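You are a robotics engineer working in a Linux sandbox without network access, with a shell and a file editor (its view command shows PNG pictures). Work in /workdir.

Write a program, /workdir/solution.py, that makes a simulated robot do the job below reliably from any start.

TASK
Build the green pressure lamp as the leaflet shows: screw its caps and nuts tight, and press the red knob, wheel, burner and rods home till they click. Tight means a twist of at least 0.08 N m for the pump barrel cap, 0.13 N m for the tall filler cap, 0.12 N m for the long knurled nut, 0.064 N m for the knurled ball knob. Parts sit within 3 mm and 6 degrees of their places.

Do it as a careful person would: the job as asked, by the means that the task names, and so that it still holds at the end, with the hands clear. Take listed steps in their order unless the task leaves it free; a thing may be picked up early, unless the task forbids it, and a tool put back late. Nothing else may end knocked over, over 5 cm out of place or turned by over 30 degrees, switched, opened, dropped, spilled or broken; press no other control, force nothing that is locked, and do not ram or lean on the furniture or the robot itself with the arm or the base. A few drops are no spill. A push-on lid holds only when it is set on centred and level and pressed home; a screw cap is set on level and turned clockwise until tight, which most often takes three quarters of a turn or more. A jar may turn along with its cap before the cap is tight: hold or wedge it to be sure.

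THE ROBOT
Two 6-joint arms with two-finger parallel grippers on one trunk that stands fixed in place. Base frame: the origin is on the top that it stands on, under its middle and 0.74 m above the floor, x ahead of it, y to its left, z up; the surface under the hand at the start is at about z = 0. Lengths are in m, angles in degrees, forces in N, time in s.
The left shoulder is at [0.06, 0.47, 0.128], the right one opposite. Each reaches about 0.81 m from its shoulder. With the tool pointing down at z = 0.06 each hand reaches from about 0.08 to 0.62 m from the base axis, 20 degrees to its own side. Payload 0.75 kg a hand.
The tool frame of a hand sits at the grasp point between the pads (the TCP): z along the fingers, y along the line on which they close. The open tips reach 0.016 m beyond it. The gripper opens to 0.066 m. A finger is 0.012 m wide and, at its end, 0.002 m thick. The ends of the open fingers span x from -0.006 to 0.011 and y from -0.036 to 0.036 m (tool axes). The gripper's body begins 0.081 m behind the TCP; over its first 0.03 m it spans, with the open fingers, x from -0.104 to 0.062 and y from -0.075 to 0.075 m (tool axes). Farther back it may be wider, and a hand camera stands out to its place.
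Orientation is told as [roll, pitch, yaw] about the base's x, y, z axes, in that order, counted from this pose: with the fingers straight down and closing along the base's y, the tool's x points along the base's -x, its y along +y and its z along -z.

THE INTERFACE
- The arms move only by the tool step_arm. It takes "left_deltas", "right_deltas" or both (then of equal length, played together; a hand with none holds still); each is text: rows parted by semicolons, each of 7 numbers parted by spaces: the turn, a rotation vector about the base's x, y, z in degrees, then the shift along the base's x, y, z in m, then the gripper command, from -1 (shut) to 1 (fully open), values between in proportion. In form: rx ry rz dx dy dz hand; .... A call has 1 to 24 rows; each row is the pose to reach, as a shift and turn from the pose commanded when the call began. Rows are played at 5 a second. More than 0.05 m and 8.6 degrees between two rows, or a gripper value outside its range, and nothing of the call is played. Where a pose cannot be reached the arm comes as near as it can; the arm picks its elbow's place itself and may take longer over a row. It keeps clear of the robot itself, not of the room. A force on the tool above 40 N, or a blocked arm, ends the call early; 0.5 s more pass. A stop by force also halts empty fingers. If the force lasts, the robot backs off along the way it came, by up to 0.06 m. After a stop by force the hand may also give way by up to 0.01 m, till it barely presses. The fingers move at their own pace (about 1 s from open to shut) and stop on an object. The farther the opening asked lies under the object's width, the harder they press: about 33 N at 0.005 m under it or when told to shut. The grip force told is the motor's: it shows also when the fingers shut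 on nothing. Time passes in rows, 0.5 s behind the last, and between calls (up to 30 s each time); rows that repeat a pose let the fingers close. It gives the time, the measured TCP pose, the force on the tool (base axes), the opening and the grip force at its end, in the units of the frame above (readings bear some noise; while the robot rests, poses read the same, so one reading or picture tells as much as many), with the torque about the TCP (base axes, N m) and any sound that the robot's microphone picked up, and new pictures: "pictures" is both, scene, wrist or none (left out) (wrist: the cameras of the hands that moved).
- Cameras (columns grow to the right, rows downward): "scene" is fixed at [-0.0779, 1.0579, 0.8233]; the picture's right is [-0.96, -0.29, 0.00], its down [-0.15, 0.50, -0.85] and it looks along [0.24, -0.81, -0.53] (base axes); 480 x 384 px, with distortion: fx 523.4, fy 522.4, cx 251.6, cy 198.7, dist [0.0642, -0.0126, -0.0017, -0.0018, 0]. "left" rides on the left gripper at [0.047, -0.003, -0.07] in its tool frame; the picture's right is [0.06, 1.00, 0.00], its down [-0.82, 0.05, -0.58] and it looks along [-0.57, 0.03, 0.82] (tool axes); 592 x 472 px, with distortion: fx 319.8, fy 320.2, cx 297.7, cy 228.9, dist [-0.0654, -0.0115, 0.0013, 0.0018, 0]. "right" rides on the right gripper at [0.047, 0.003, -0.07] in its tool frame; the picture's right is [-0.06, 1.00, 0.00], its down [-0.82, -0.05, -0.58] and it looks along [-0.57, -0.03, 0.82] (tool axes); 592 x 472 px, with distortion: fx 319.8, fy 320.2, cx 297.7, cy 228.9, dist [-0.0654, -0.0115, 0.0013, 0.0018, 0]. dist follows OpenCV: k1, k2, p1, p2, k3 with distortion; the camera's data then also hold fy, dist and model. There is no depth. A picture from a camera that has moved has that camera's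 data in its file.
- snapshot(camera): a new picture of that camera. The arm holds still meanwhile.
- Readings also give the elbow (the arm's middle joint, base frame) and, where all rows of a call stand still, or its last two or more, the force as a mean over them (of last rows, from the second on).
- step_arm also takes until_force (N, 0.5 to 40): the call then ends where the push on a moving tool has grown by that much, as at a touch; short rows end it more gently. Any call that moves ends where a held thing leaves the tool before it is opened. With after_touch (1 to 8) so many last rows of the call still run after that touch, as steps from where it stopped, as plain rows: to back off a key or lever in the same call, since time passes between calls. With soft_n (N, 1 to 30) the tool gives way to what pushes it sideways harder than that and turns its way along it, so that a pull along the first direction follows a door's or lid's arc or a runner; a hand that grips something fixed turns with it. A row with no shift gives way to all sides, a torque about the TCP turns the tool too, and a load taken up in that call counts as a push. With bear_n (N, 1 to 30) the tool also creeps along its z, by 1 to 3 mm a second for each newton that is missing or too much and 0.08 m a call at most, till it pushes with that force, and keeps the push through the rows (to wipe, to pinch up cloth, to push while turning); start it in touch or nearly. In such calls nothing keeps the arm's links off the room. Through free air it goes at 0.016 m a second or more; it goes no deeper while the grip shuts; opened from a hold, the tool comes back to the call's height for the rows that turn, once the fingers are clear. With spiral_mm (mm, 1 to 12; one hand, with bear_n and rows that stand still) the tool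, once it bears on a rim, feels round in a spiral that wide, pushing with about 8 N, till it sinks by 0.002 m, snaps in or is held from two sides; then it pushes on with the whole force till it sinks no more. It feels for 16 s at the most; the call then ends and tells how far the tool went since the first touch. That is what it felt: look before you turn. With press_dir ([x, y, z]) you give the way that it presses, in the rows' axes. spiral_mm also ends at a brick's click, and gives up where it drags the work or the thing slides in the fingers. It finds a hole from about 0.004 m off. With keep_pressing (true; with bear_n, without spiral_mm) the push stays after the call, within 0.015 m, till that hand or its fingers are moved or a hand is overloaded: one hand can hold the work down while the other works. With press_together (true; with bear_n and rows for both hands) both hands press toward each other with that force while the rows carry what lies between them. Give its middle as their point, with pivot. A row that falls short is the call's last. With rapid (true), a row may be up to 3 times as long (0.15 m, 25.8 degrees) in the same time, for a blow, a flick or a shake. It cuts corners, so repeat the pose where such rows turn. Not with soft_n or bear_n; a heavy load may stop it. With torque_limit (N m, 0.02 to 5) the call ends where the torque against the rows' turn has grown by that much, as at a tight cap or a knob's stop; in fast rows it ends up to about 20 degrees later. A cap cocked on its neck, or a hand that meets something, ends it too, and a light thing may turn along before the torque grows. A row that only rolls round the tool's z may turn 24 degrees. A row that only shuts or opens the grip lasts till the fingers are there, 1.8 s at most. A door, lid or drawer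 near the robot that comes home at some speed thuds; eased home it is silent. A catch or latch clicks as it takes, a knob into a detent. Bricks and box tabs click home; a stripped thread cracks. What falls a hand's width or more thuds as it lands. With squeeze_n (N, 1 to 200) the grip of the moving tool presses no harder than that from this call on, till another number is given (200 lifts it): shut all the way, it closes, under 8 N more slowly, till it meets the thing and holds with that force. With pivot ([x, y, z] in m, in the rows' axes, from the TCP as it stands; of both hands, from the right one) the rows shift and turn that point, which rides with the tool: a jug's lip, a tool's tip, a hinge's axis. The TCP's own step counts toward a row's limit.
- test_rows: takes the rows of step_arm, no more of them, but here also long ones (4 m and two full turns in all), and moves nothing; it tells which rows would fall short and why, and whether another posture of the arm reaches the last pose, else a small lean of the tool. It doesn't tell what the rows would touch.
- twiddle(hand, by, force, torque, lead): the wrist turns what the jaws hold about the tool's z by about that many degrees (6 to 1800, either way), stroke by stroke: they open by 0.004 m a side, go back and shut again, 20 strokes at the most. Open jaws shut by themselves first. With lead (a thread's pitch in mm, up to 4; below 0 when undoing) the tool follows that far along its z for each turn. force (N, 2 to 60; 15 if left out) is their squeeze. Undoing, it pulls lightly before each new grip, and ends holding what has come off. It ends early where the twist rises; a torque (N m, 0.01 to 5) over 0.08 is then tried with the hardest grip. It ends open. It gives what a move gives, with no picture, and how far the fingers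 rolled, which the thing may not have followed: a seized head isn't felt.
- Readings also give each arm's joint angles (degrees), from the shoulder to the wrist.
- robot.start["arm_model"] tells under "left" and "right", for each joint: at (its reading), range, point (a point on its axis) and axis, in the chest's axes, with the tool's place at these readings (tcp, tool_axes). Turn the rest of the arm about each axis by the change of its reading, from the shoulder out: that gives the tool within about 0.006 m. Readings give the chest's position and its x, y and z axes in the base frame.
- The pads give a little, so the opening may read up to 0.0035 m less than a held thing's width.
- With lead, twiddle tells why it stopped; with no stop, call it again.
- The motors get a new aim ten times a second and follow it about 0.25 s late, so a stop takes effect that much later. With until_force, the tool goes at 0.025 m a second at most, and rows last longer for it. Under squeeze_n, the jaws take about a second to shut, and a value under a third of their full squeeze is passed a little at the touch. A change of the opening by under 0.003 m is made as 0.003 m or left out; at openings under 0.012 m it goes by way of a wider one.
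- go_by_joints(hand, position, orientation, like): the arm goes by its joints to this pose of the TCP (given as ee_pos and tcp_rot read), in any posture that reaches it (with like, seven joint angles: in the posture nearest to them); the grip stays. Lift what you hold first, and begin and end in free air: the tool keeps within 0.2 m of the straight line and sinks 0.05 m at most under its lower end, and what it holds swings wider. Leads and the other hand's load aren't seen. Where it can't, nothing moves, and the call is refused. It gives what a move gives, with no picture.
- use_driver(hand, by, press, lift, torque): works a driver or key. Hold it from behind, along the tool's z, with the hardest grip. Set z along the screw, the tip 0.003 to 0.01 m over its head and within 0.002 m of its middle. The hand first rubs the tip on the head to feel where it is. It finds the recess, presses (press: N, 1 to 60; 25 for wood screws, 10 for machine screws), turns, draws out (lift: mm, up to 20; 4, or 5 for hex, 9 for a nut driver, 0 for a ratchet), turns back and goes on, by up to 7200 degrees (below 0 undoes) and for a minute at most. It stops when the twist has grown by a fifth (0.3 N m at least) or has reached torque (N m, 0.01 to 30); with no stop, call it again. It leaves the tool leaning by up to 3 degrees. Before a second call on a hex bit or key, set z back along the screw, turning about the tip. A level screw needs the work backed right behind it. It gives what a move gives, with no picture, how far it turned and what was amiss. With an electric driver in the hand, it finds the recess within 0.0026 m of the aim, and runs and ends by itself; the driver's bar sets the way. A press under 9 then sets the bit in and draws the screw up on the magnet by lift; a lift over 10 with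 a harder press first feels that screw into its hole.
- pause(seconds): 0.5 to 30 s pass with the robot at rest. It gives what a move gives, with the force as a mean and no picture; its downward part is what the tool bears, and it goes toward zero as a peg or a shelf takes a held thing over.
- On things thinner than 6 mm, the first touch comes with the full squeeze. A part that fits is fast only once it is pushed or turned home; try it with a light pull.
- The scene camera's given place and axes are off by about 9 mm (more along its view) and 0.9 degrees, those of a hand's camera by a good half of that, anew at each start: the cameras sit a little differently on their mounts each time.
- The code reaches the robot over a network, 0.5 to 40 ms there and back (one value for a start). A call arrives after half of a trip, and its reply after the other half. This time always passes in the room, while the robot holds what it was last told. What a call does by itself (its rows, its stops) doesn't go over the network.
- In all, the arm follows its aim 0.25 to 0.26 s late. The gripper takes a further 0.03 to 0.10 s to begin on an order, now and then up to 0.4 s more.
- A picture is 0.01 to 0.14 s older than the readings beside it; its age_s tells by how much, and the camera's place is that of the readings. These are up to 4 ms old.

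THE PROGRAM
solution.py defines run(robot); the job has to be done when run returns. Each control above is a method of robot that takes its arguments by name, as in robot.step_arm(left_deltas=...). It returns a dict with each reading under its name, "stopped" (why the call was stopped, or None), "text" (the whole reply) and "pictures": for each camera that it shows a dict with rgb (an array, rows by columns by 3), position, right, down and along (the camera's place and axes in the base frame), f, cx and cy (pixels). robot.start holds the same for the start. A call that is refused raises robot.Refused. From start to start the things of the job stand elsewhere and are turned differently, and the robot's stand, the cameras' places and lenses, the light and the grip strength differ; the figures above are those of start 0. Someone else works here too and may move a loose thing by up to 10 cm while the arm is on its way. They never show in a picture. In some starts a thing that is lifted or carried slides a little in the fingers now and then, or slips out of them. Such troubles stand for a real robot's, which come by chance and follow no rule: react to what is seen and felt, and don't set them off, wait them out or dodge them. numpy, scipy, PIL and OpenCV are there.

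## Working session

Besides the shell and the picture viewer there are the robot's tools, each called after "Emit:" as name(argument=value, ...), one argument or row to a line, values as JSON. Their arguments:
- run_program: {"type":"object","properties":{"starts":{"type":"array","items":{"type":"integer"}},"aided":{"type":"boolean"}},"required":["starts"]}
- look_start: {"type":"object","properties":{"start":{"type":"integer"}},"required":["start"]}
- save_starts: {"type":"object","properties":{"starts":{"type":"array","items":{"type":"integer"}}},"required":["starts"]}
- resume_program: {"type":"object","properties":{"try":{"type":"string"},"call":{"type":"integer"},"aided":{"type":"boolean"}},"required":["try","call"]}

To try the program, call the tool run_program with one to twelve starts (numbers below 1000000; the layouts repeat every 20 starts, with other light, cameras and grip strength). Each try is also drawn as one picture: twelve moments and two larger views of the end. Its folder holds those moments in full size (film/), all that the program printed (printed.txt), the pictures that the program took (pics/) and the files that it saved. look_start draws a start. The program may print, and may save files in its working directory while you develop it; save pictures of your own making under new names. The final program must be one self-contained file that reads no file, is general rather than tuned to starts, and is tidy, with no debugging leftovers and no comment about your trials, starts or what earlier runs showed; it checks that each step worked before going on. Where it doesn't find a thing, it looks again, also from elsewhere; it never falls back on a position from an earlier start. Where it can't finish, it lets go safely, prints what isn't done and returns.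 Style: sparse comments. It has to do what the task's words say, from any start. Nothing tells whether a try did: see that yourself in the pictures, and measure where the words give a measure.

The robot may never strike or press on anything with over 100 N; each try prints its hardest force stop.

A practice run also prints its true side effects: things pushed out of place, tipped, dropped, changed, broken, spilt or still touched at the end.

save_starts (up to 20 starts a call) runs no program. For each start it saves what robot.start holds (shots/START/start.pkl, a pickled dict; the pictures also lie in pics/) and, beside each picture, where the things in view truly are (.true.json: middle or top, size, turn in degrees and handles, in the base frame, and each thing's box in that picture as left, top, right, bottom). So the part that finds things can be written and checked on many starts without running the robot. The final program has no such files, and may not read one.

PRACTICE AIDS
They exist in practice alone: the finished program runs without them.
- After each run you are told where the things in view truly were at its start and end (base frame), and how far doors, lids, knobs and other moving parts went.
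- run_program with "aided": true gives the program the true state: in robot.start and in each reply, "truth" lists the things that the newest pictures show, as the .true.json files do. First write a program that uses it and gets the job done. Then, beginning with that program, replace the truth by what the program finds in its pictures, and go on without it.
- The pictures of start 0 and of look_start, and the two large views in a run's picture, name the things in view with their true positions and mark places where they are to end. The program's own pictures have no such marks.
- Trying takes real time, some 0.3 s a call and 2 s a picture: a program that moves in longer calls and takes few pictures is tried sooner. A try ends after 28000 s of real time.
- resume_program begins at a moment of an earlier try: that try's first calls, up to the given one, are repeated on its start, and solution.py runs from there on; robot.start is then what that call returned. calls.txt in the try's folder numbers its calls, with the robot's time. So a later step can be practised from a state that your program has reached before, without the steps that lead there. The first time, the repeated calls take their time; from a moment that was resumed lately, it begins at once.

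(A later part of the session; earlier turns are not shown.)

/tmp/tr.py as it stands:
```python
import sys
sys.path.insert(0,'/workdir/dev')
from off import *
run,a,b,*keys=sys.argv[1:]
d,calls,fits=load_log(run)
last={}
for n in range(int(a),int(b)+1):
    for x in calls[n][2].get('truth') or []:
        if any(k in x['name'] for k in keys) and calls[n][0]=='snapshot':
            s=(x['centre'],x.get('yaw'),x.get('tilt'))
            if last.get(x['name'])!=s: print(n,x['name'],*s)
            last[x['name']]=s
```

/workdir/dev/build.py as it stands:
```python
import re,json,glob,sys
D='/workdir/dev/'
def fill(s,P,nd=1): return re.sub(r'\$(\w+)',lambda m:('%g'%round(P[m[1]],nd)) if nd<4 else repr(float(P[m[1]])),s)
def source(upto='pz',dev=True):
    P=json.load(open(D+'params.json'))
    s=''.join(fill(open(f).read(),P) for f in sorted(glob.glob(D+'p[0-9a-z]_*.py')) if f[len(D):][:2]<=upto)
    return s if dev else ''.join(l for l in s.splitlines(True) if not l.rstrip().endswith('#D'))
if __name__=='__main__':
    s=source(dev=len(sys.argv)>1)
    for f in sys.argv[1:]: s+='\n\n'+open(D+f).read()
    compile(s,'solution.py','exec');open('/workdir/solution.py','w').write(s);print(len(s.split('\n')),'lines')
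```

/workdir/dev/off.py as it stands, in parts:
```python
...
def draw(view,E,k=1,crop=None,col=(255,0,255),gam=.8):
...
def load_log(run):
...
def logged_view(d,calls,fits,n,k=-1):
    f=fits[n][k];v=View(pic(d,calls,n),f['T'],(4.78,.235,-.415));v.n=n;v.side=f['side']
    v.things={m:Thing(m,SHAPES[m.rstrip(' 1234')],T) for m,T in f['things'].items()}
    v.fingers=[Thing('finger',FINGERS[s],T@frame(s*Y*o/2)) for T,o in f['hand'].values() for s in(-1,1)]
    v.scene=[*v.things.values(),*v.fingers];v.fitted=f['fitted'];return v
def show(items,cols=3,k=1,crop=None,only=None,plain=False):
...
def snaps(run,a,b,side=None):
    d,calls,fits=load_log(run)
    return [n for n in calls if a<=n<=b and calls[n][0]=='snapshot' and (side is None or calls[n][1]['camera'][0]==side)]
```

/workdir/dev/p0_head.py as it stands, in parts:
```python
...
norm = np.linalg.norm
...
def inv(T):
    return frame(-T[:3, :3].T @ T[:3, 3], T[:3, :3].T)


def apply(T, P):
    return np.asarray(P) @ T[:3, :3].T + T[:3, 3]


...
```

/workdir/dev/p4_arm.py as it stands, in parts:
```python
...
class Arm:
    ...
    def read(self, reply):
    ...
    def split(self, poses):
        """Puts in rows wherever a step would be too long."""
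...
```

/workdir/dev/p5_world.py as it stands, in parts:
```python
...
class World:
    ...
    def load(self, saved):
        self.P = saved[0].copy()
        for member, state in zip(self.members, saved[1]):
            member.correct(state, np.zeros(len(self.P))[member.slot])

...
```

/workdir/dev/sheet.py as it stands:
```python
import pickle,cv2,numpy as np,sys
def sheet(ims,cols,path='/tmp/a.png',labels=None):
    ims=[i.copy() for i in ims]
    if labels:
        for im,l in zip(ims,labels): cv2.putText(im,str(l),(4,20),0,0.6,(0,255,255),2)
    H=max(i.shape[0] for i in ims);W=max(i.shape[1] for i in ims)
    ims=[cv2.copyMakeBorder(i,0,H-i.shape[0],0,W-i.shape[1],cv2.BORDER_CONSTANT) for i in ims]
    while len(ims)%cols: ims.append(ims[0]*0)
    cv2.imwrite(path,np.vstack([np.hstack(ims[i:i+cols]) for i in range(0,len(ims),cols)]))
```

View /tmp/a.png

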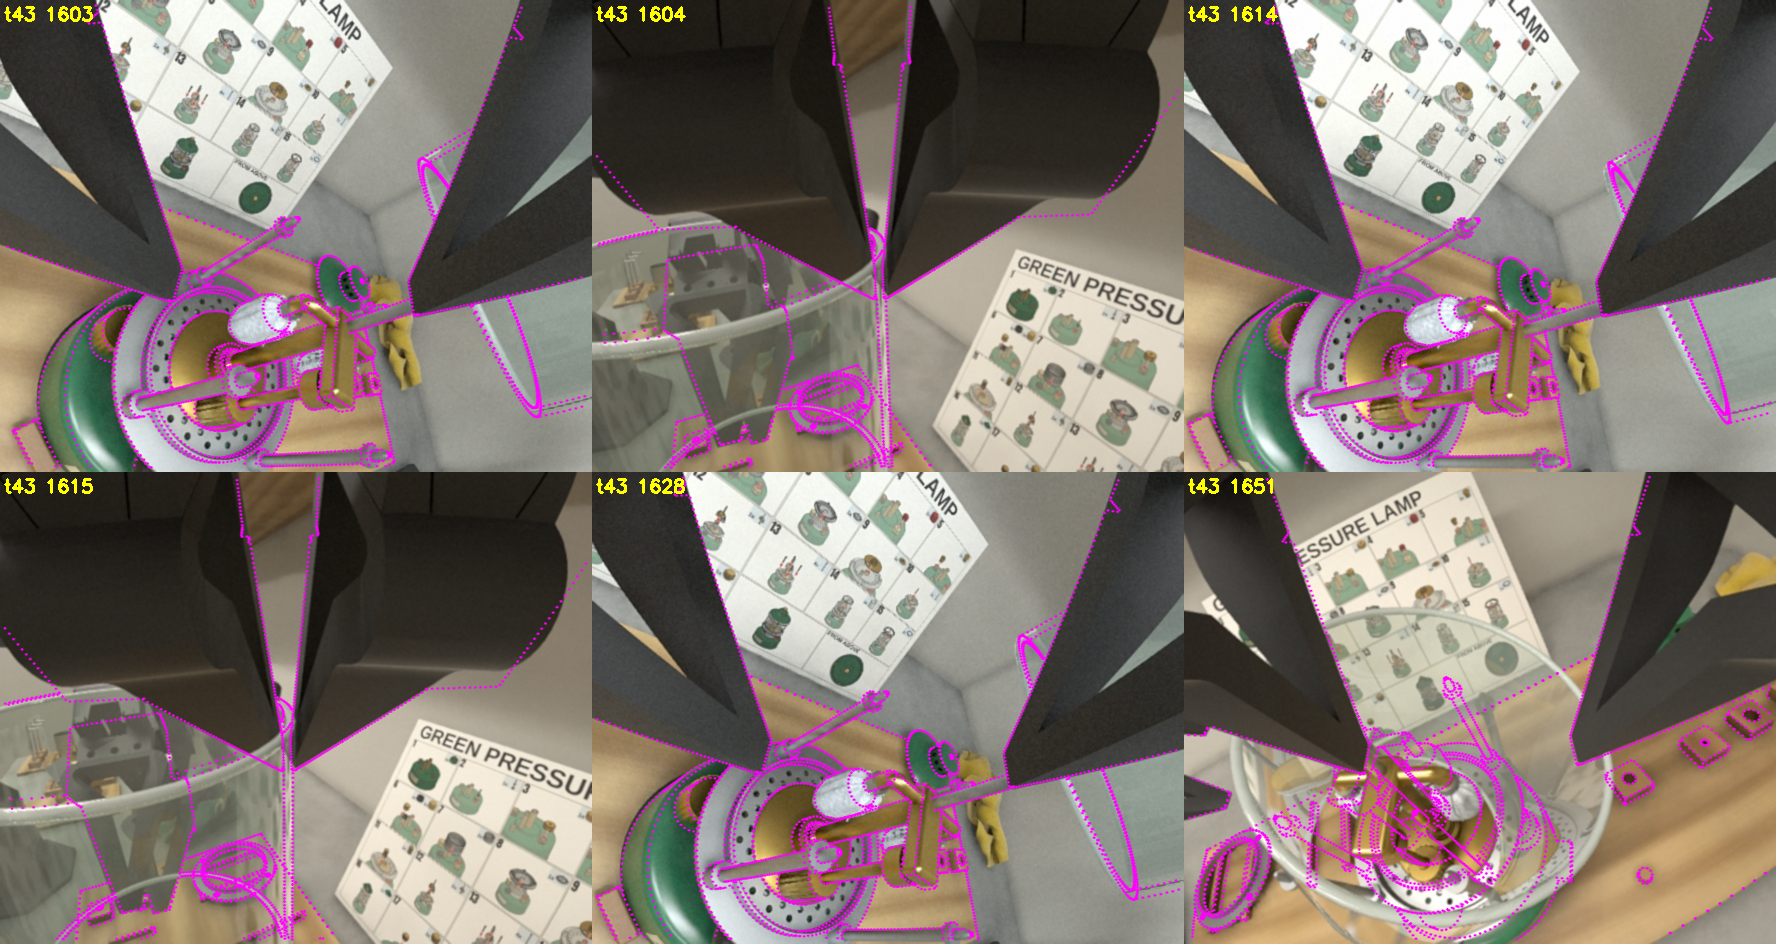

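```bash
cd /workdir/dev && for s in 42 54; do echo == $s; R=015 /tmp/seg $s "ball" | grep -E "hold|stroke|heard|TROUBLE|plan|gate|down|at grasp" | cut -c1-150 | sed -E 's/stops so far.*//' | awk '{ if ($0 ~ /stroke False borne 0.0[0-5]/) {k++; next} print }' | head -40; done; R=015 /tmp/seg 42 ball | grep -B14 -A3 "heard: pop" | grep -E "turn|heard" | cut -c1-170;  R=015 /tmp/seg 54 ball | grep -B14 -A3 "heard: pop" | grep -E "turn|heard" | cut -c1-170
```

```text
== 42
1737/1763   plan ball right to tank (0.0 0.0 265.6|0.0 0.0 0.0) cost 2.6 = 0.9 + 1.7 lean 30 turn 150>60 [57. 15. 61. -2. 73.  4.] total 2.6
1746/1776 TROUBLE the fingers do not get round the ball 
1753/1787   plan ball right to tank (0.0 0.0 265.6|0.0 0.0 0.0) cost 3.7 = 1.4 + 2.2 lean 30 turn 150>60 [57. 15. 61. -2. 73.  4.] total 3.7
1763/1801 TROUBLE the fingers do not get round the ball 
1771/1813   plan ball right to tank (0.0 0.0 265.6|0.0 0.0 0.0) cost 3.3 = 1.5 + 1.9 lean 30 turn 180>75 [ 54.  16.  60.   8.  74. -14.] total 3.3
1783/1830    at grasp (0.7 0.1 0.8|-0.6 0.1 -0.4)
1801/1845    gate 0 (-2.5 2.0 284.9|-0.2 -0.9 -111.2) off [ 0.2  -0.05  2.36]
1809/1851    down (-2.4 1.8 277.7|1.4 -0.2 -111.8) short -0.0 [ 4.6  3.9 12.2]
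1814/1855   hold left cost 10.1 lean 50 turn 90 angle 75 [-72.04  22.29  59.99  41.67  67.09 -58.4 ]
1814/1855   hold right cost 8.5 lean 50 turn 210 angle 75 [ 41.85  12.96  73.7   43.49  66.2  -63.3 ]
1828/1867    at grasp (2.5 0.8 3.7|0.1 -0.4 -0.5)
2091/2263    >> step_arm None heard: pop
2118/2299    stroke False borne 0.12 (0.5 0.2 260.6|0.6 -0.2 -105.5) tank (0.2 4.4 12.1|-0.0 0.1 -6.4)
2132/2314    stroke True borne 0.21 (0.3 0.2 260.5|0.8 -0.1 -105.6) tank (0.8 4.4 12.1|-0.0 0.1 -5.8)
2135/2316 RESULT ball True 553s (0.2 0.3 260.5|0.4 0.1 -105.6) ['heard: pop']
== 54
1737/1701   plan ball right to tank (0.0 0.0 265.6|0.0 0.0 0.0) cost 1.9 = 0.6 + 1.2 lean -30 turn 15>270 [ 46.   8.  71.  17.  76. 142.] total 1.9
1750/1716    at grasp (0.3 -0.5 3.1|-0.5 0.2 -0.1)
1771/1734    gate 0 (-6.4 -1.6 283.3|0.1 0.7 -111.9) off [-0.51  0.    1.06]
1777/1739    down (-5.5 -1.6 277.4|1.6 1.8 -112.1) short -0.4 [ 4.9  2.3 10.7]
1782/1743   hold left cost 11.1 lean 50 turn 75 angle 45 [-71.6   25.64  54.95  32.93  56.24 -40.41]
1782/1743   hold right cost 6.7 lean 40 turn 225 angle 105 [ 38.62  14.54  65.84  36.35  85.46 -73.34]
1797/1763    at grasp (2.6 0.2 2.9|-0.1 -0.5 0.2)
1989/2061    >> step_arm None heard: pop|
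2081/2206    stroke False borne 0.14 (0.1 -0.2 259.7|2.1 -1.1 -104.4) tank (-4.8 -1.9 12.2|-0.0 0.2 -10.5)
2106/2237    stroke False borne 0.11 (0.1 -0.2 259.8|2.0 -1.1 -104.4) tank (-5.6 -2.1 12.2|-0.0 0.2 -14.0)
2122/2253    stroke True borne 0.16 (0.2 -0.1 259.8|2.1 -1.0 -104.4) tank (-6.3 -3.4 12.2|-0.0 0.2 -16.7)
2125/2256 RESULT ball True 555s (0.2 -0.1 259.8|2.1 -1.0 -104.4) ['heard: pop']
2083/2251      turn True 0.0 0.2 [  3.12   5.51 280.97] [-7.1 -5.6 -3.4] twist -0.23 op 31.1 []
2088/2259      turn True 64.0 63.6 [  2.24   4.94 280.95] [ -4.5 -10.4  -0.5] twist 0.01 op 22.9 []
2089/2261      turn True 75.0 75.0 [  2.04   4.95 280.86] [ -4.9 -10.2  -0.4] twist 0.04 op 22.9 []
2091/2263    >> step_arm None heard: pop
2135/2316 RESULT ball True 553s (0.2 0.3 260.5|0.4 0.1 -105.6) ['heard: pop']
1982/2050      turn False 4.6 4.6 [ -6.34  -2.42 280.37] [-5.5 -3.7 -1.5] twist -0.32 op 22.8 []
1983/2050      turn True 6.1 5.4 [ -5.48  -1.52 280.11] [6.7 3.2 6.2] twist 0.02 op 22.8 []
1984/2051      turn True 7.6 7.4 [ -5.51  -1.61 280.13] [6.5 5.4 6. ] twist 0.04 op 22.8 []
1985/2052      turn True 9.1 9.2 [ -5.5   -1.38 280.09] [6.9 3.6 5.4] twist 0.03 op 22.8 []
1986/2053      turn True 10.6 10.9 [ -5.22  -1.54 280.05] [6.9 2.6 4.1] twist 0.05 op 22.8 []
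1987/2053      turn True 12.1 12.0 [ -5.36  -1.62 280.1 ] [7.9 5.4 5.6] twist 0.01 op 22.8 []
1988/2057      turn True 76.1 75.9 [ -8.32  -0.8  281.09] [-2.9 -7.5 -7.6] twist -0.05 op 22.8 []
1989/2061    >> step_arm None heard: pop|stops so far: 1, the hardest at 45 N
1989/2061      turn True 105.0 104.3 [ -7.    -0.63 290.61] [-3.2 -9.7 -6.3] twist -0.01 op 22.8 []
2125/2256 RESULT ball True 555s (0.2 -0.1 259.8|2.1 -1.0 -104.4) ['heard: pop']
```

```bash
cd /workdir/dev && R=015 /tmp/seg 49 "ball" | grep -E "hold|stroke|heard|TROUBLE|plan|watch|gate|down|at grasp|observe|gripped" | cut -c1-150 | sed -E 's/stops so far.*//' | head -34; R=015 /tmp/seg 53 ring | grep -B4 -A2 -E "heard: (pop|snap)" | grep -v " fit" | cut -c1-170
```

```text
1818/1808   plan ball right to tank (0.0 0.0 265.6|0.0 0.0 0.0) cost 2.2 = 0.9 + 1.4 lean 30 turn 165>90 [ 58.  10.  69.   4.  73. -10.] total 2.2
1818/1808   watch 60 best 2.72 own 0.20 far 0.15
1831/1823    at grasp (-0.3 0.0 1.8|0.1 -0.2 -0.0)
1832/1824    gripped opening 25.2 [0.8 1.  5.4]
1835/1826    observe ball True (-185.8 -154.2 36.0|-0.3 1.0 -0.3) local (8.4 -0.1 19.7|169.3 -22.1 -42.7)
1838/1831    observe ball True (0.1 -5.8 301.6|1.5 0.6 -95.6) local (8.7 0.0 19.0|170.3 -22.1 -40.2)
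1843/1834    observe ball True (-0.6 -4.4 291.9|-0.4 0.4 -95.7) local (8.6 0.0 18.8|170.6 -22.2 -38.9)
1848/1836    observe ball True (0.6 -4.6 288.2|0.6 0.3 -95.4) local (8.5 0.0 18.8|170.7 -22.2 -38.0)
1852/1839    gate 0 (-0.1 -4.6 284.4|0.7 0.2 -95.3) off [-0.61 -0.29  1.07]
1854/1841    down (0.1 -4.5 284.0|1.2 0.4 -95.4) short 6.2 [ 5.2  8.4 10. ]
1858/1843    observe ball True (-0.5 -4.6 287.2|2.1 0.9 -95.2) local (8.1 0.0 19.0|171.2 -22.3 -36.3)
1862/1846    gate 0 (-1.1 -3.9 284.5|-0.2 0.3 -95.2) off [-1.54  0.66  1.14]
1867/1850    down (0.6 -4.1 283.4|-1.1 0.4 -94.7) short 5.5 [ 0.7  4.9 17.9]
1871/1852    observe ball True (0.5 -4.5 287.5|-0.8 0.8 -94.8) local (7.9 -0.0 18.7|171.3 -22.4 -35.5)
1875/1855    gate 0 (0.8 -5.8 284.1|-1.6 -0.7 -94.7) off [ 0.2  -1.44  0.8 ]
1880/1860    down (0.4 -4.4 283.6|-2.1 -0.8 -94.8) short 5.7 [ 1.8  2.1 16.2]
1884/1861    observe ball True (-0.1 -4.9 288.6|-1.7 -0.4 -94.7) local (7.7 -0.1 18.8|171.4 -22.5 -34.9)
1888/1864    gate 0 (1.3 -2.9 284.4|-2.4 -0.9 -94.9) off [0.8  1.57 1.12]
1890/1866    down (-0.1 -5.5 284.0|-0.5 -0.3 -95.1) short 6.1 [ 5.8  9.2 11.1]
1894/1868    observe ball True (-0.5 -6.2 287.6|-0.1 0.1 -95.0) local (7.8 -0.1 18.5|171.4 -22.5 -34.3)
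1898/1871    gate 0 (0.0 -4.4 285.7|-0.7 0.1 -95.2) off [-0.53  0.18  2.41]
1901/1874    down (-0.2 -5.0 283.7|-1.5 -0.2 -95.1) short 5.8 [ 0.5 -1.1  9.9]
1905/1875    observe ball True (-1.0 -5.6 287.8|-1.2 0.2 -95.0) local (7.6 -0.1 18.7|171.5 -22.6 -33.6)
1906/1876    gate 0 (1.6 -5.2 285.6|-1.3 -0.3 -95.3) off [ 0.93 -0.54  2.27]
1913/1883    down (1.3 -6.4 282.9|-3.2 -0.8 -95.3) short 5.0 [-0.1 -2.  20.9]
1917/1884    observe ball True (0.3 -7.1 288.9|-3.4 -0.6 -95.5) local (7.5 -0.1 17.6|171.4 -22.6 -33.6)
1917/1884 TROUBLE the ball does not go on 
1919/1886   plan ball right to board (-70.0 -240.0 12.0|0.0 0.0 0.0) cost 1.2 = 0.0 + 1.2 lean -170 turn 0>315 [  32.   -3.  138.   29.   48. -108.] t
1919/1886   watch 43 best 3.91 own 0.15 far 0.49
1923/1898    observe ball True (-69.0 -239.1 36.7|0.5 0.8 -45.1) local (7.5 -0.1 17.5|171.9 -22.6 -31.9)
1928/1900    observe ball True (-70.5 -240.1 25.8|0.2 0.1 -45.3) local (7.5 -0.0 17.5|172.1 -22.6 -31.2)
1933/1902    observe ball True (-69.9 -239.7 22.6|-0.5 0.3 -44.8) local (7.4 0.0 17.5|172.2 -22.6 -30.7)
1937/1906    gate 0 (-69.4 -238.8 19.1|-0.7 0.1 -44.3) off [0.61 1.18 1.06]
1939/1907    down (-69.6 -239.1 13.5|-0.7 0.5 -44.4) short 1.5 [ 2.9 -1.6 20.7]
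1610/1660      creep [ 0.8  -0.36 -2.5   1.48  1.13 -0.98] [ 0.05  0.    0.57 -0.23 -0.67  0.63] [ 1. -1.  1. -1. -1.  1.] [ 4.4 -6.8  7. ]
1611/1661      creep [ 0.71 -0.22 -2.5   1.71  1.21 -1.01] [ 0.    0.    0.52 -0.06 -0.61  0.48] [ 1. -1.  1. -1. -1.  1.] [ 3.  -5.   8.2]
1612/1662      creep [ 0.77  0.18 -2.5   2.37  1.29 -0.65] [ 0.    0.    0.46  0.   -0.54  0.  ] [ 1. -1.  1. -1. -1.  1.] [ 1.4 -4.3  8.4]
1613/1662    down (-4.4 -2.7 219.8|-0.4 -3.2 -110.0) short -1.3 [ 1.9 -5.5 10.1]
1615/1664    >> step_arm None heard: pop
1616/1665    >> step_arm None heard: snap
--
1618/1665    observe ring True (-3.3 -2.9 210.4|0.2 -0.1 -110.4) local (0.6 -1.6 198.3|0.3 -0.1 -89.8)
1618/1665 RESULT ring True 73s (0.6 -1.2 198.3|0.3 -0.1 -89.8) ['heard: pop', 'heard: snap']
1618/1665 CHECKPOINT ring
```

```bash
cd /workdir/dev && python /tmp/tr.py 015_start49 1812 1905 ball burner hood | head -30; python /tmp/tr.py 015_start41 1700 1790 ball burner | head -16;  cat > /tmp/v.py <<'E'
from off import *
show([('015_start49',[1842,1847,1857,1870])],cols=4,k=4,crop=('burner',(0,0,157),200),only=['ball','burner','hood'],plain=True)
E
OMP_NUM_THREADS=1 PYTHONPATH=$PYTHONPATH:. python /tmp/v.py
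```

```text
1817 burner plate [0.31, -0.035, 0.128] -110.0 0
1817 green enamel hood [0.311, -0.035, 0.244] -176.0 0
1817 twin-mantle burner [0.298, -0.029, 0.204] -113.0 0
1706 burner plate [0.355, -0.029, 0.128] -100.0 0
1706 twin-mantle burner [0.342, -0.027, 0.204] -101.0 0
1790 burner plate [0.355, -0.03, 0.128] -100.0 0
```

View /tmp/a.png

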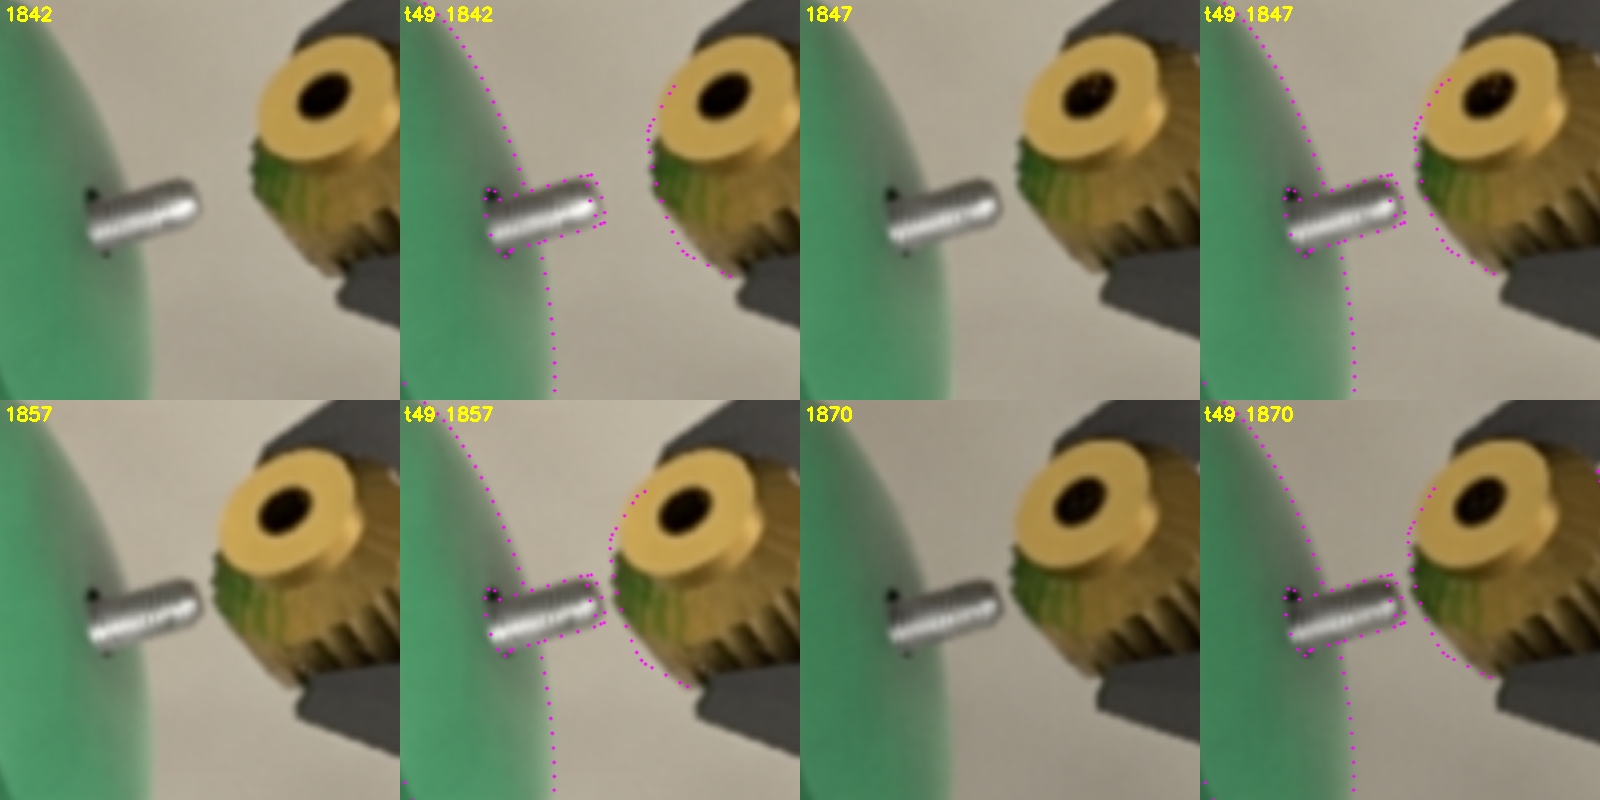

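```bash
cd /workdir/dev && python - <<'E'
from off import *
import json,glob
for st in range(20):
    o={}
    for f in glob.glob(f'/workdir/shots/{st}/pics/*.true.json'):
        for t in json.load(open(f))['things']: o[t['name']]=t
    print(st,[(k[:12],v.get('tilt'),v.get('size')) for k,v in o.items() if 'ball' in k or (v.get('tilt') or 0)>3 and 'burner' not in k and 'nut' not in k])
d,calls,fits=load_log('015_start49')
names=set(x['name'] for n in calls for x in calls[n][2].get('truth') or [])
print(names)
E
grep -E "SURVEY|find .*ball" /workdir/runs/015_start49/out.txt | cut -c1-260 | head -3; ls /workdir/runs/015_start49 | grep -v ck_; tail -5 /workdir/runs/015_start49/printed.txt
```

```text
0 []
1 []
2 []
3 []
4 []
5 [('fuel straine', 8, [0.021, 0.021, 0.021])]
6 []
7 []
8 [('fuel straine', 8, [0.021, 0.021, 0.021])]
9 []
10 []
11 [('fuel straine', 8, [0.021, 0.021, 0.021])]
12 [('fuel straine', 8, [0.021, 0.021, 0.021])]
13 []
14 []
15 []
16 [('fuel straine', 8, [0.021, 0.021, 0.021])]
17 []
18 []
19 [('fuel straine', 5, [0.021, 0.021, 0.021])]
{'leather-cupped plunger', 'frame top ring', 'tall filler cap', 'straight generator', 'long knurled nut', 'red pump knob', 'frame rod', 'fuel strainer', 'perforated collar', 'clean glass globe', 'pump barrel cap', 'black valve handwheel', 'green enamel hood', 'burner plate', 'twin-mantle burner', 'brass heat baffle'}
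28/35 SURVEY collar:0 globe:1 hood:1 burner:2 pump cap:0 knob:1 strainer:0 wheel:0 filler cap:1 nut:1 ball:(-184.5 -156.2 0.9|-1.2 -1.6 -0.1)
2322/2244   find ball 0.09 (246.9 -53.1 13.9|-73.6 63.9 76.2) ball -0.20 (141.6 110.5 12.4|-2.2 -0.4 0.1) ball -0.21 (151.1 104.8 34.2|-178.8 0.1 11.0)
calls.txt
film
film.png
log.pkl
out.txt
pics
printed.txt
solution.py
ball: the ball does not go on
ball: the ball does not go on
ball: the ball does not go on
ball: the ball is not where it was
ball: the ball is not where it was
```

```bash
cd /workdir/dev && cat > /tmp/v.py <<'E'
from off import *
items=[]
for s in (49,41,42,53):
    run=f'015_start{s}'
    L=open(glob.glob(f'/workdir/runs/{run}')[0]+'/out.txt').read().split('\n')
    n0=[int(l.split('/')[0]) for l in L if l.endswith('STEP ball')][0]
    S=snaps(run,n0,n0+40)
    items.append((run,S[:2]+[S[4],S[6]]))
show(items,cols=4,k=5,crop=('ball',(0,0,11),200),only=['ball'])
E
OMP_NUM_THREADS=1 PYTHONPATH=$PYTHONPATH:. python /tmp/v.py
```

```text
(no output)
```

View /tmp/a.png

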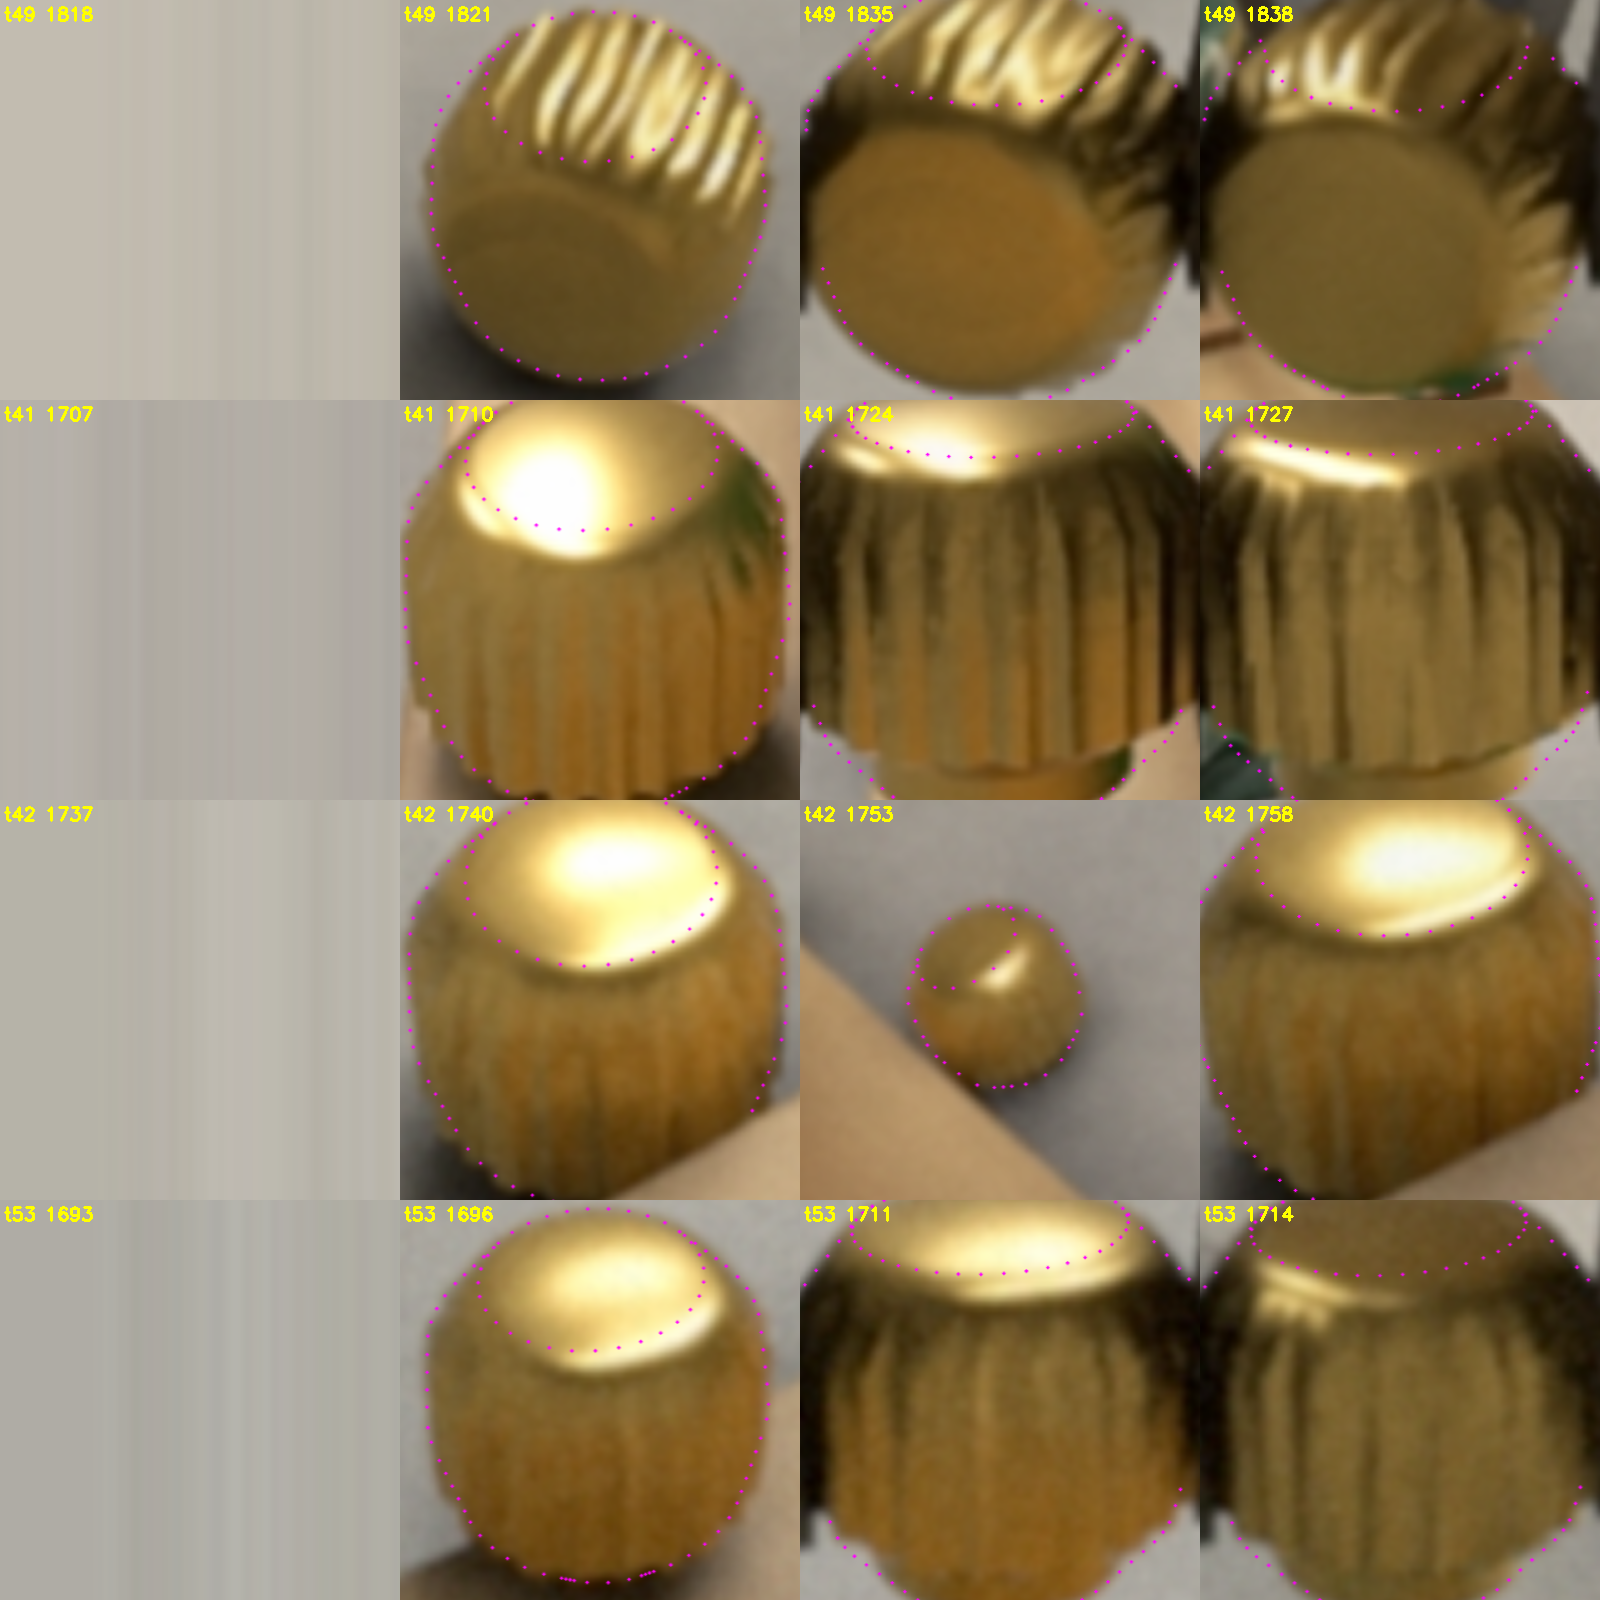

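```bash
cd /workdir/dev && ls -d /workdir/runs/01[0-5]_* | sed 's/.*runs.//' | tr '\n' ' '; cat > /tmp/v.py <<'E'
from off import *
ims=[];lab=[];done=set()
for r in sorted(glob.glob('/workdir/runs/01[2-5]_start*'),reverse=True):
    st=int(r.split('start')[-1])
    if st%20 in done: continue
    try: d,calls,fits=load_log(os.path.basename(r))
    except Exception as e: continue
    T=None
    for n in sorted(fits):
        if 'ball' in fits[n][-1]['things']: T=fits[n][-1]['things']['ball'];break
    if T is None: continue
    done.add(st%20)
    c=apply(T,Z*.011);V=[]
    for n in sorted(fits)[:14]:
        f=fits[n][-1];C=f['T'];p=apply(inv(C),c)
        if p[2]>0 and abs(p[0]/p[2])<.8 and abs(p[1]/p[2])<.62: V.append((norm(p),n))
    for dist,n in sorted(V)[:3]:
        v=logged_view(d,calls,fits,n);ims.append(draw(v,None,5,(c,90)));lab.append(f'L{st%20} {n}')
    while len(ims)%3: ims.append(0*ims[0]);lab.append('')
sheet(ims,9,labels=lab)
E
OMP_NUM_THREADS=1 PYTHONPATH=$PYTHONPATH:. python /tmp/v.py
```

```text
010_start20 010_start21 010_start28 011_start20 011_start21 011_start22 011_start23 011_start24 011_start25 011_start26 011_start27 011_start28 012_start20 012_start21 012_start22 012_start24 012_start27 012_start28 013_start29 013_start30 013_start31 013_start32 013_start33 013_start34 013_start35 013_start36 013_start37 013_start38 013_start39 013_start47 014_start0 014_start1 014_start2 014_start3 014_start4 014_start5 015_start40 015_start41 015_start42 015_start43 015_start44 015_start45 015_start46 015_start48 015_start49 015_start50 015_start53 015_start54 
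```

View /tmp/a.png

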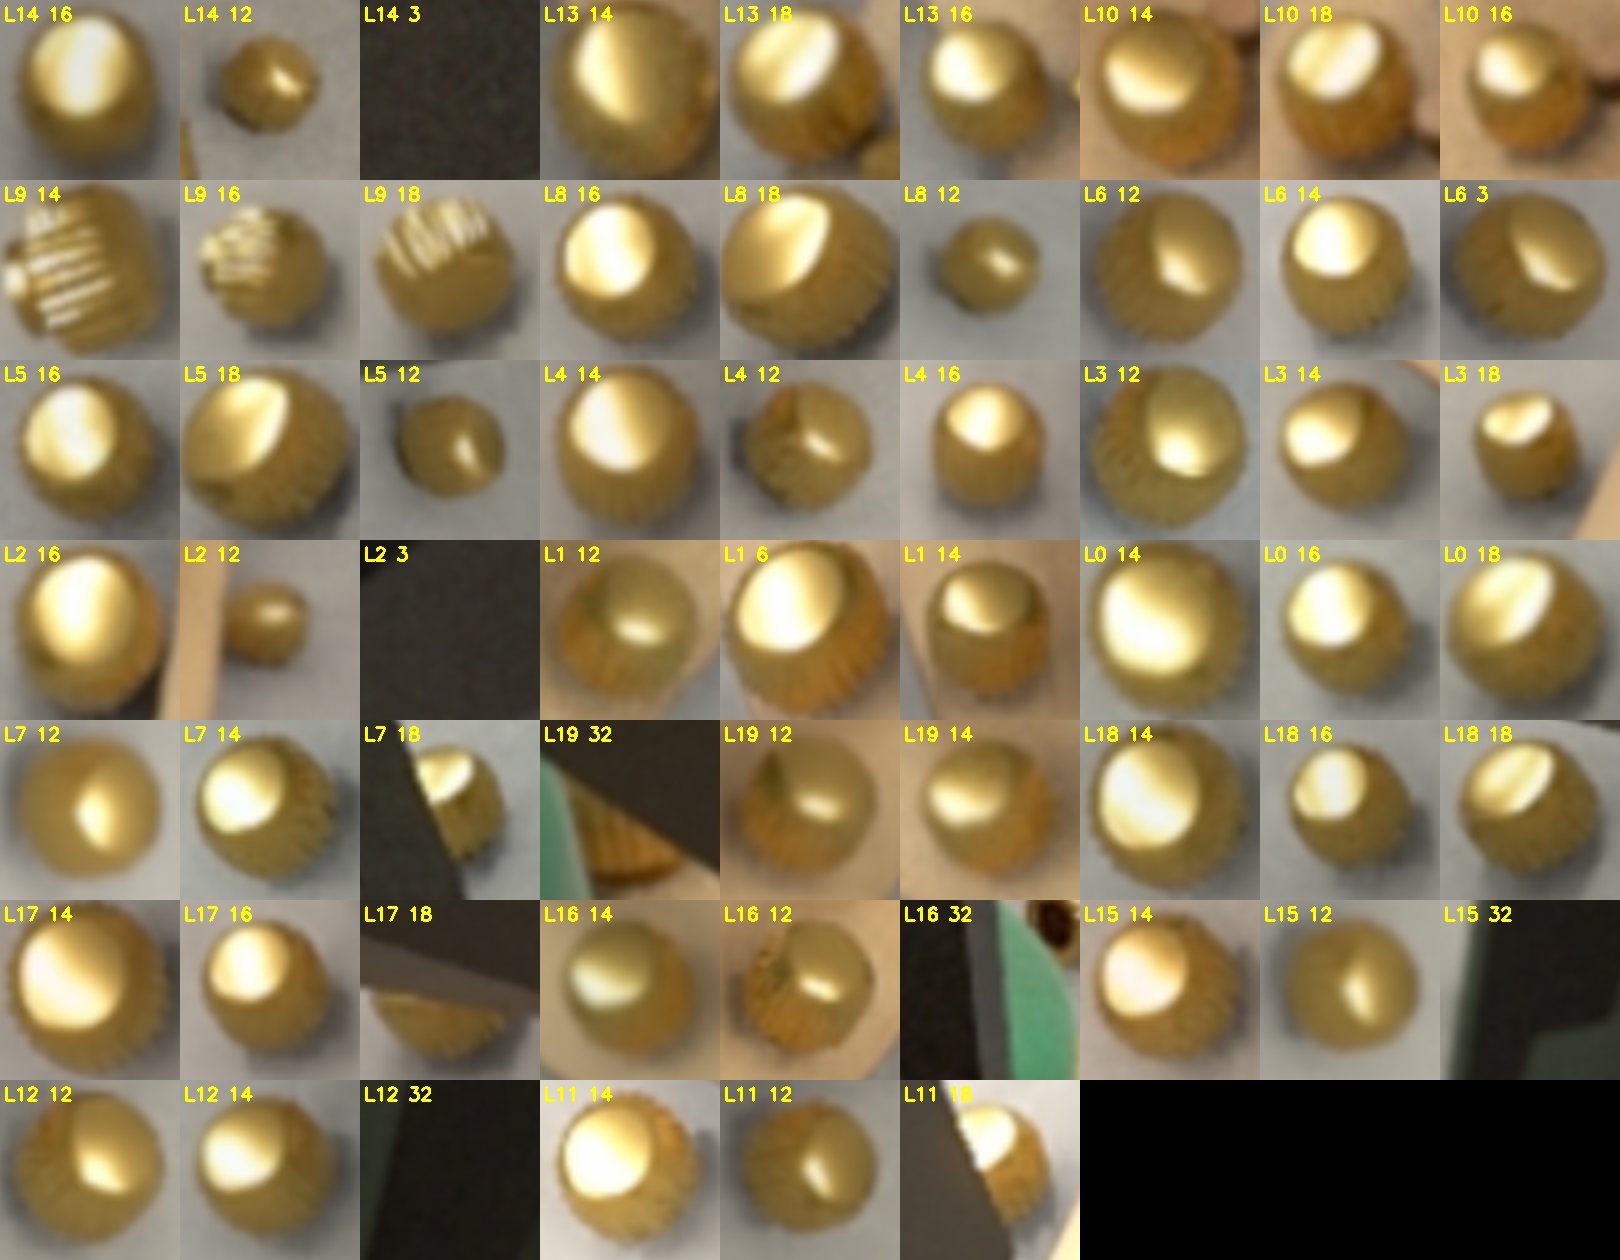

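```bash
cd /workdir/dev && cat > /tmp/v.py <<'E'
from off import *
for s in (40,41,42,53,54):
    d,calls,fits=load_log(f'015_start{s}')
    out=[]
    for n in calls:
        a,k,r=calls[n]
        if a=='go_by_joints':
            side=k['hand'];m=n-1
            while calls[m][0]=='snapshot': m-=1
            out.append('%d%s %s'%(n,side[0],((np.array(r[side+'_ee_pos'])-calls[m][2][side+'_ee_pos'])*1e3).round().astype(int)))
    print(s,*out)
for s,a,b in ((54,1976,1992),(42,2078,2093)):
    d,calls,fits=load_log(f'015_start{s}')
    for n in range(a,b):
        nm,k,r=calls[n]
        if nm=='step_arm': print(n,len(k.get('right_deltas','').split(';')),k.get('right_deltas','').split(';')[-1],k.get('torque_limit'),(r['stopped'] or '')[:30],r['right_ee_pos'],r['right_force'],r['right_joint angles'])
E
OMP_NUM_THREADS=1 PYTHONPATH=$PYTHONPATH:. python /tmp/v.py | cut -c1-330
```

```text
40 2l [0 0 0] 5r [-1  0  0] 232r [0 0 0] 567l [0 0 0] 1042r [0 1 0]
41 2l [0 0 0] 5r [-1  0  0] 242r [0 0 0] 592l [0 0 0] 1008r [0 0 0]
42 2l [0 0 0] 5r [0 0 0] 214r [0 0 0] 580l [ 1  1 -1] 990r [0 0 0] 1598l [0 0 1]
53 2l [0 0 0] 5r [0 0 0] 224r [0 0 0] 567l [-1  1  0] 966r [ 0 -1  0] 2058r [0 0 0]
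54 2l [0 0 0] 5r [ 0  0 -1] 556r [ 0  0 -1] 1005r [ 0  0 -1] 1223l [ 1 -1  1] 2128r [0 0 0]
1977 18  -3.495 -1.609 103.821 0.01373 -0.00622 -0.00829 -0.0606 None  [0.3532, -0.0833, 0.3017] [-7.6, -5.3, -5.8] [38.6, 13.7, 0.0, 66.7, 36.9, 84.4, -74.4]
1978 5  -1.112 1.085 0.887 0.00091 -0.00010 -0.01036 -0.0606 None  [0.3555, -0.0838, 0.2952] [-3.2, -2.2, -1.6] [38.2, 14.7, 0.0, 66.5, 37.3, 85.1, -75.4]
1979 2  -0.559 0.639 0.863 -0.00420 0.00269 -0.00405 -0.0606 None  [0.3525, -0.0816, 0.2886] [-6.7, -4.7, -4.5] [38.7, 15.4, 0.0, 66.5, 37.3, 85.8, -75.6]
1980 1 -1.110 -0.366 -1.089 0.00286 -0.00244 0.00049 -0.0606 None  [0.3545, -0.0831, 0.2883] [-6.3, -6.2, -4.2] [38.7, 15.6, 0.0, 66.0, 36.3, 86.1, -74.3]
1981 1 0.000 0.000 0.000 0.00000 0.00000 0.00000 -1.0000 None  [0.3547, -0.0833, 0.2881] [-6.7, -5.5, -0.8] [38.8, 15.6, 0.0, 65.9, 36.0, 86.2, -73.9]
1982 18  3.097 -0.242 -62.975 -0.00769 0.00382 0.01374 -1.0000 0.11 stopped in row 3 (right hand): [0.3532, -0.0844, 0.2883] [-5.5, -3.7, -1.5] [39.2, 13.1, 0.0, 69.4, 35.0, 82.4, -70.5]
1983 1 0.341 -0.570 -1.687 -0.00261 -0.00083 0.00545 -1.0000 None  [0.354, -0.0835, 0.2881] [6.7, 3.2, 6.2] [39.3, 13.2, 0.0, 69.3, 34.7, 82.1, -69.5]
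1984 1 0.363 -0.297 -2.068 -0.00020 -0.00044 0.00077 -1.0000 None  [0.3538, -0.0838, 0.2881] [6.5, 5.4, 6.0] [39.4, 12.1, 0.0, 71.0, 34.7, 80.2, -68.3]
1985 1 -0.098 -0.363 -1.615 -0.00009 -0.00020 0.00060 -1.0000 None  [0.3536, -0.0836, 0.2882] [6.9, 3.6, 5.4] [39.8, 11.5, 0.0, 71.8, 33.8, 79.0, -66.5]
1986 1 0.234 -0.206 -1.338 -0.00006 -0.00044 0.00041 -1.0000 None  [0.3537, -0.0839, 0.2882] [6.9, 2.6, 4.1] [40.0, 10.6, 0.0, 73.0, 33.4, 77.4, -65.3]
1987 1 0.044 -0.065 -1.175 -0.00029 -0.00019 0.00039 -1.0000 None  [0.3534, -0.084, 0.2883] [7.9, 5.4, 5.6] [40.2, 9.9, 0.0, 73.9, 32.9, 76.3, -64.4]
1988 18  3.179 1.558 -62.490 -0.00488 0.00790 0.00415 -1.0000 0.11  [0.3425, -0.0792, 0.2919] [-2.9, -7.5, -7.6] [60.3, 1.0, 0.0, 85.2, -17.7, 58.5, 25.3]
1989 10  1.107 0.588 -28.680 -0.00121 0.00327 -0.00019 -1.0000 0.11  [0.3423, -0.0755, 0.3012] [-3.2, -9.7, -6.3] [67.7, 9.5, 0.0, 73.1, -35.1, 76.7, 58.4]
1990 1 -0.357 -1.067 0.824 -0.00226 -0.00348 0.01531 -1.0000 None  [0.3399, -0.0765, 0.3096] [-2.2, -5.8, -5.8] [68.3, 9.5, 0.0, 71.6, -35.8, 78.3, 57.4]
1991 1 0.000 0.000 0.000 0.00000 0.00000 0.00000 -0.0606 None  [0.3399, -0.0763, 0.3101] [0.0, 0.7, -1.9] [68.3, 9.5, 0.0, 71.6, -35.9, 78.3, 57.3]
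2078 5  0.192 0.225 -10.895 -0.00096 0.00128 -0.00032 -1.0000 0.11  [0.3513, -0.0255, 0.2899] [-4.0, -10.4, 0.8] [67.4, 8.7, 0.0, 80.8, -37.0, 54.3, 54.3]
2079 1 0.990 0.074 0.756 0.00028 -0.00293 0.00427 -1.0000 None  [0.3513, -0.0255, 0.29] [-3.4, -3.8, 3.9] [67.3, 8.7, 0.0, 80.7, -36.7, 54.2, 53.9]
2080 1 0.000 0.000 0.000 0.00000 0.00000 0.00000 -0.0606 None  [0.3517, -0.0258, 0.2897] [-1.7, -0.8, 0.9] [67.1, 8.7, 0.0, 80.7, -36.4, 54.2, 54.6]
2083 16  -2.598 -2.323 72.915 0.01280 -0.00352 -0.00453 -0.0606 None  [0.3641, -0.0305, 0.2878] [-7.1, -5.6, -3.4] [41.4, 16.0, 0.0, 70.5, 43.5, 69.0, -64.0]
2084 1 -0.177 -0.024 0.689 -0.00168 -0.00102 0.00126 -0.0606 None  [0.3629, -0.031, 0.2879] [-6.0, -4.5, -2.3] [41.4, 16.2, 0.0, 70.0, 43.6, 69.9, -64.0]
2085 1 1.636 -1.973 -1.065 -0.00799 -0.00359 0.01126 -0.0606 None  [0.3615, -0.031, 0.2876] [7.9, 7.1, 4.1] [41.6, 15.2, 0.0, 71.8, 43.6, 68.2, -64.5]
2086 1 0.564 -0.706 -0.778 0.00066 -0.00092 0.00127 -0.0606 None  [0.3616, -0.032, 0.2881] [8.1, 6.4, 3.5] [41.8, 14.2, 0.0, 73.3, 43.5, 66.4, -64.8]
2087 1 0.000 0.000 0.000 0.00000 0.00000 0.00000 -1.0000 None  [0.3623, -0.0321, 0.288] [9.0, 8.6, 3.5] [41.7, 14.2, 0.0, 73.5, 43.6, 66.1, -64.6]
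2088 18  1.597 3.776 -63.091 -0.00327 0.01139 -0.01499 -1.0000 0.11  [0.3523, -0.0266, 0.2884] [-4.5, -10.4, -0.5] [64.6, 6.1, 0.0, 84.7, -30.3, 46.8, 42.2]
2089 5  0.205 0.177 -10.942 -0.00085 0.00132 -0.00027 -1.0000 0.11  [0.3512, -0.0249, 0.2879] [-4.9, -10.2, -0.4] [68.3, 9.7, 0.0, 80.1, -39.8, 56.1, 57.4]
2090 1 1.054 0.259 0.189 0.00035 -0.00303 0.00400 -1.0000 None  [0.3513, -0.0249, 0.2879] [-4.8, -5.1, 4.4] [68.2, 9.7, 0.0, 80.1, -39.5, 56.0, 57.0]
2091 1 0.000 0.000 0.000 0.00000 0.00000 0.00000 -0.0606 None  [0.3523, -0.0241, 0.2884] [0.9, 1.7, 2.0] [68.0, 9.7, 0.0, 80.1, -39.2, 55.4, 57.6]
```

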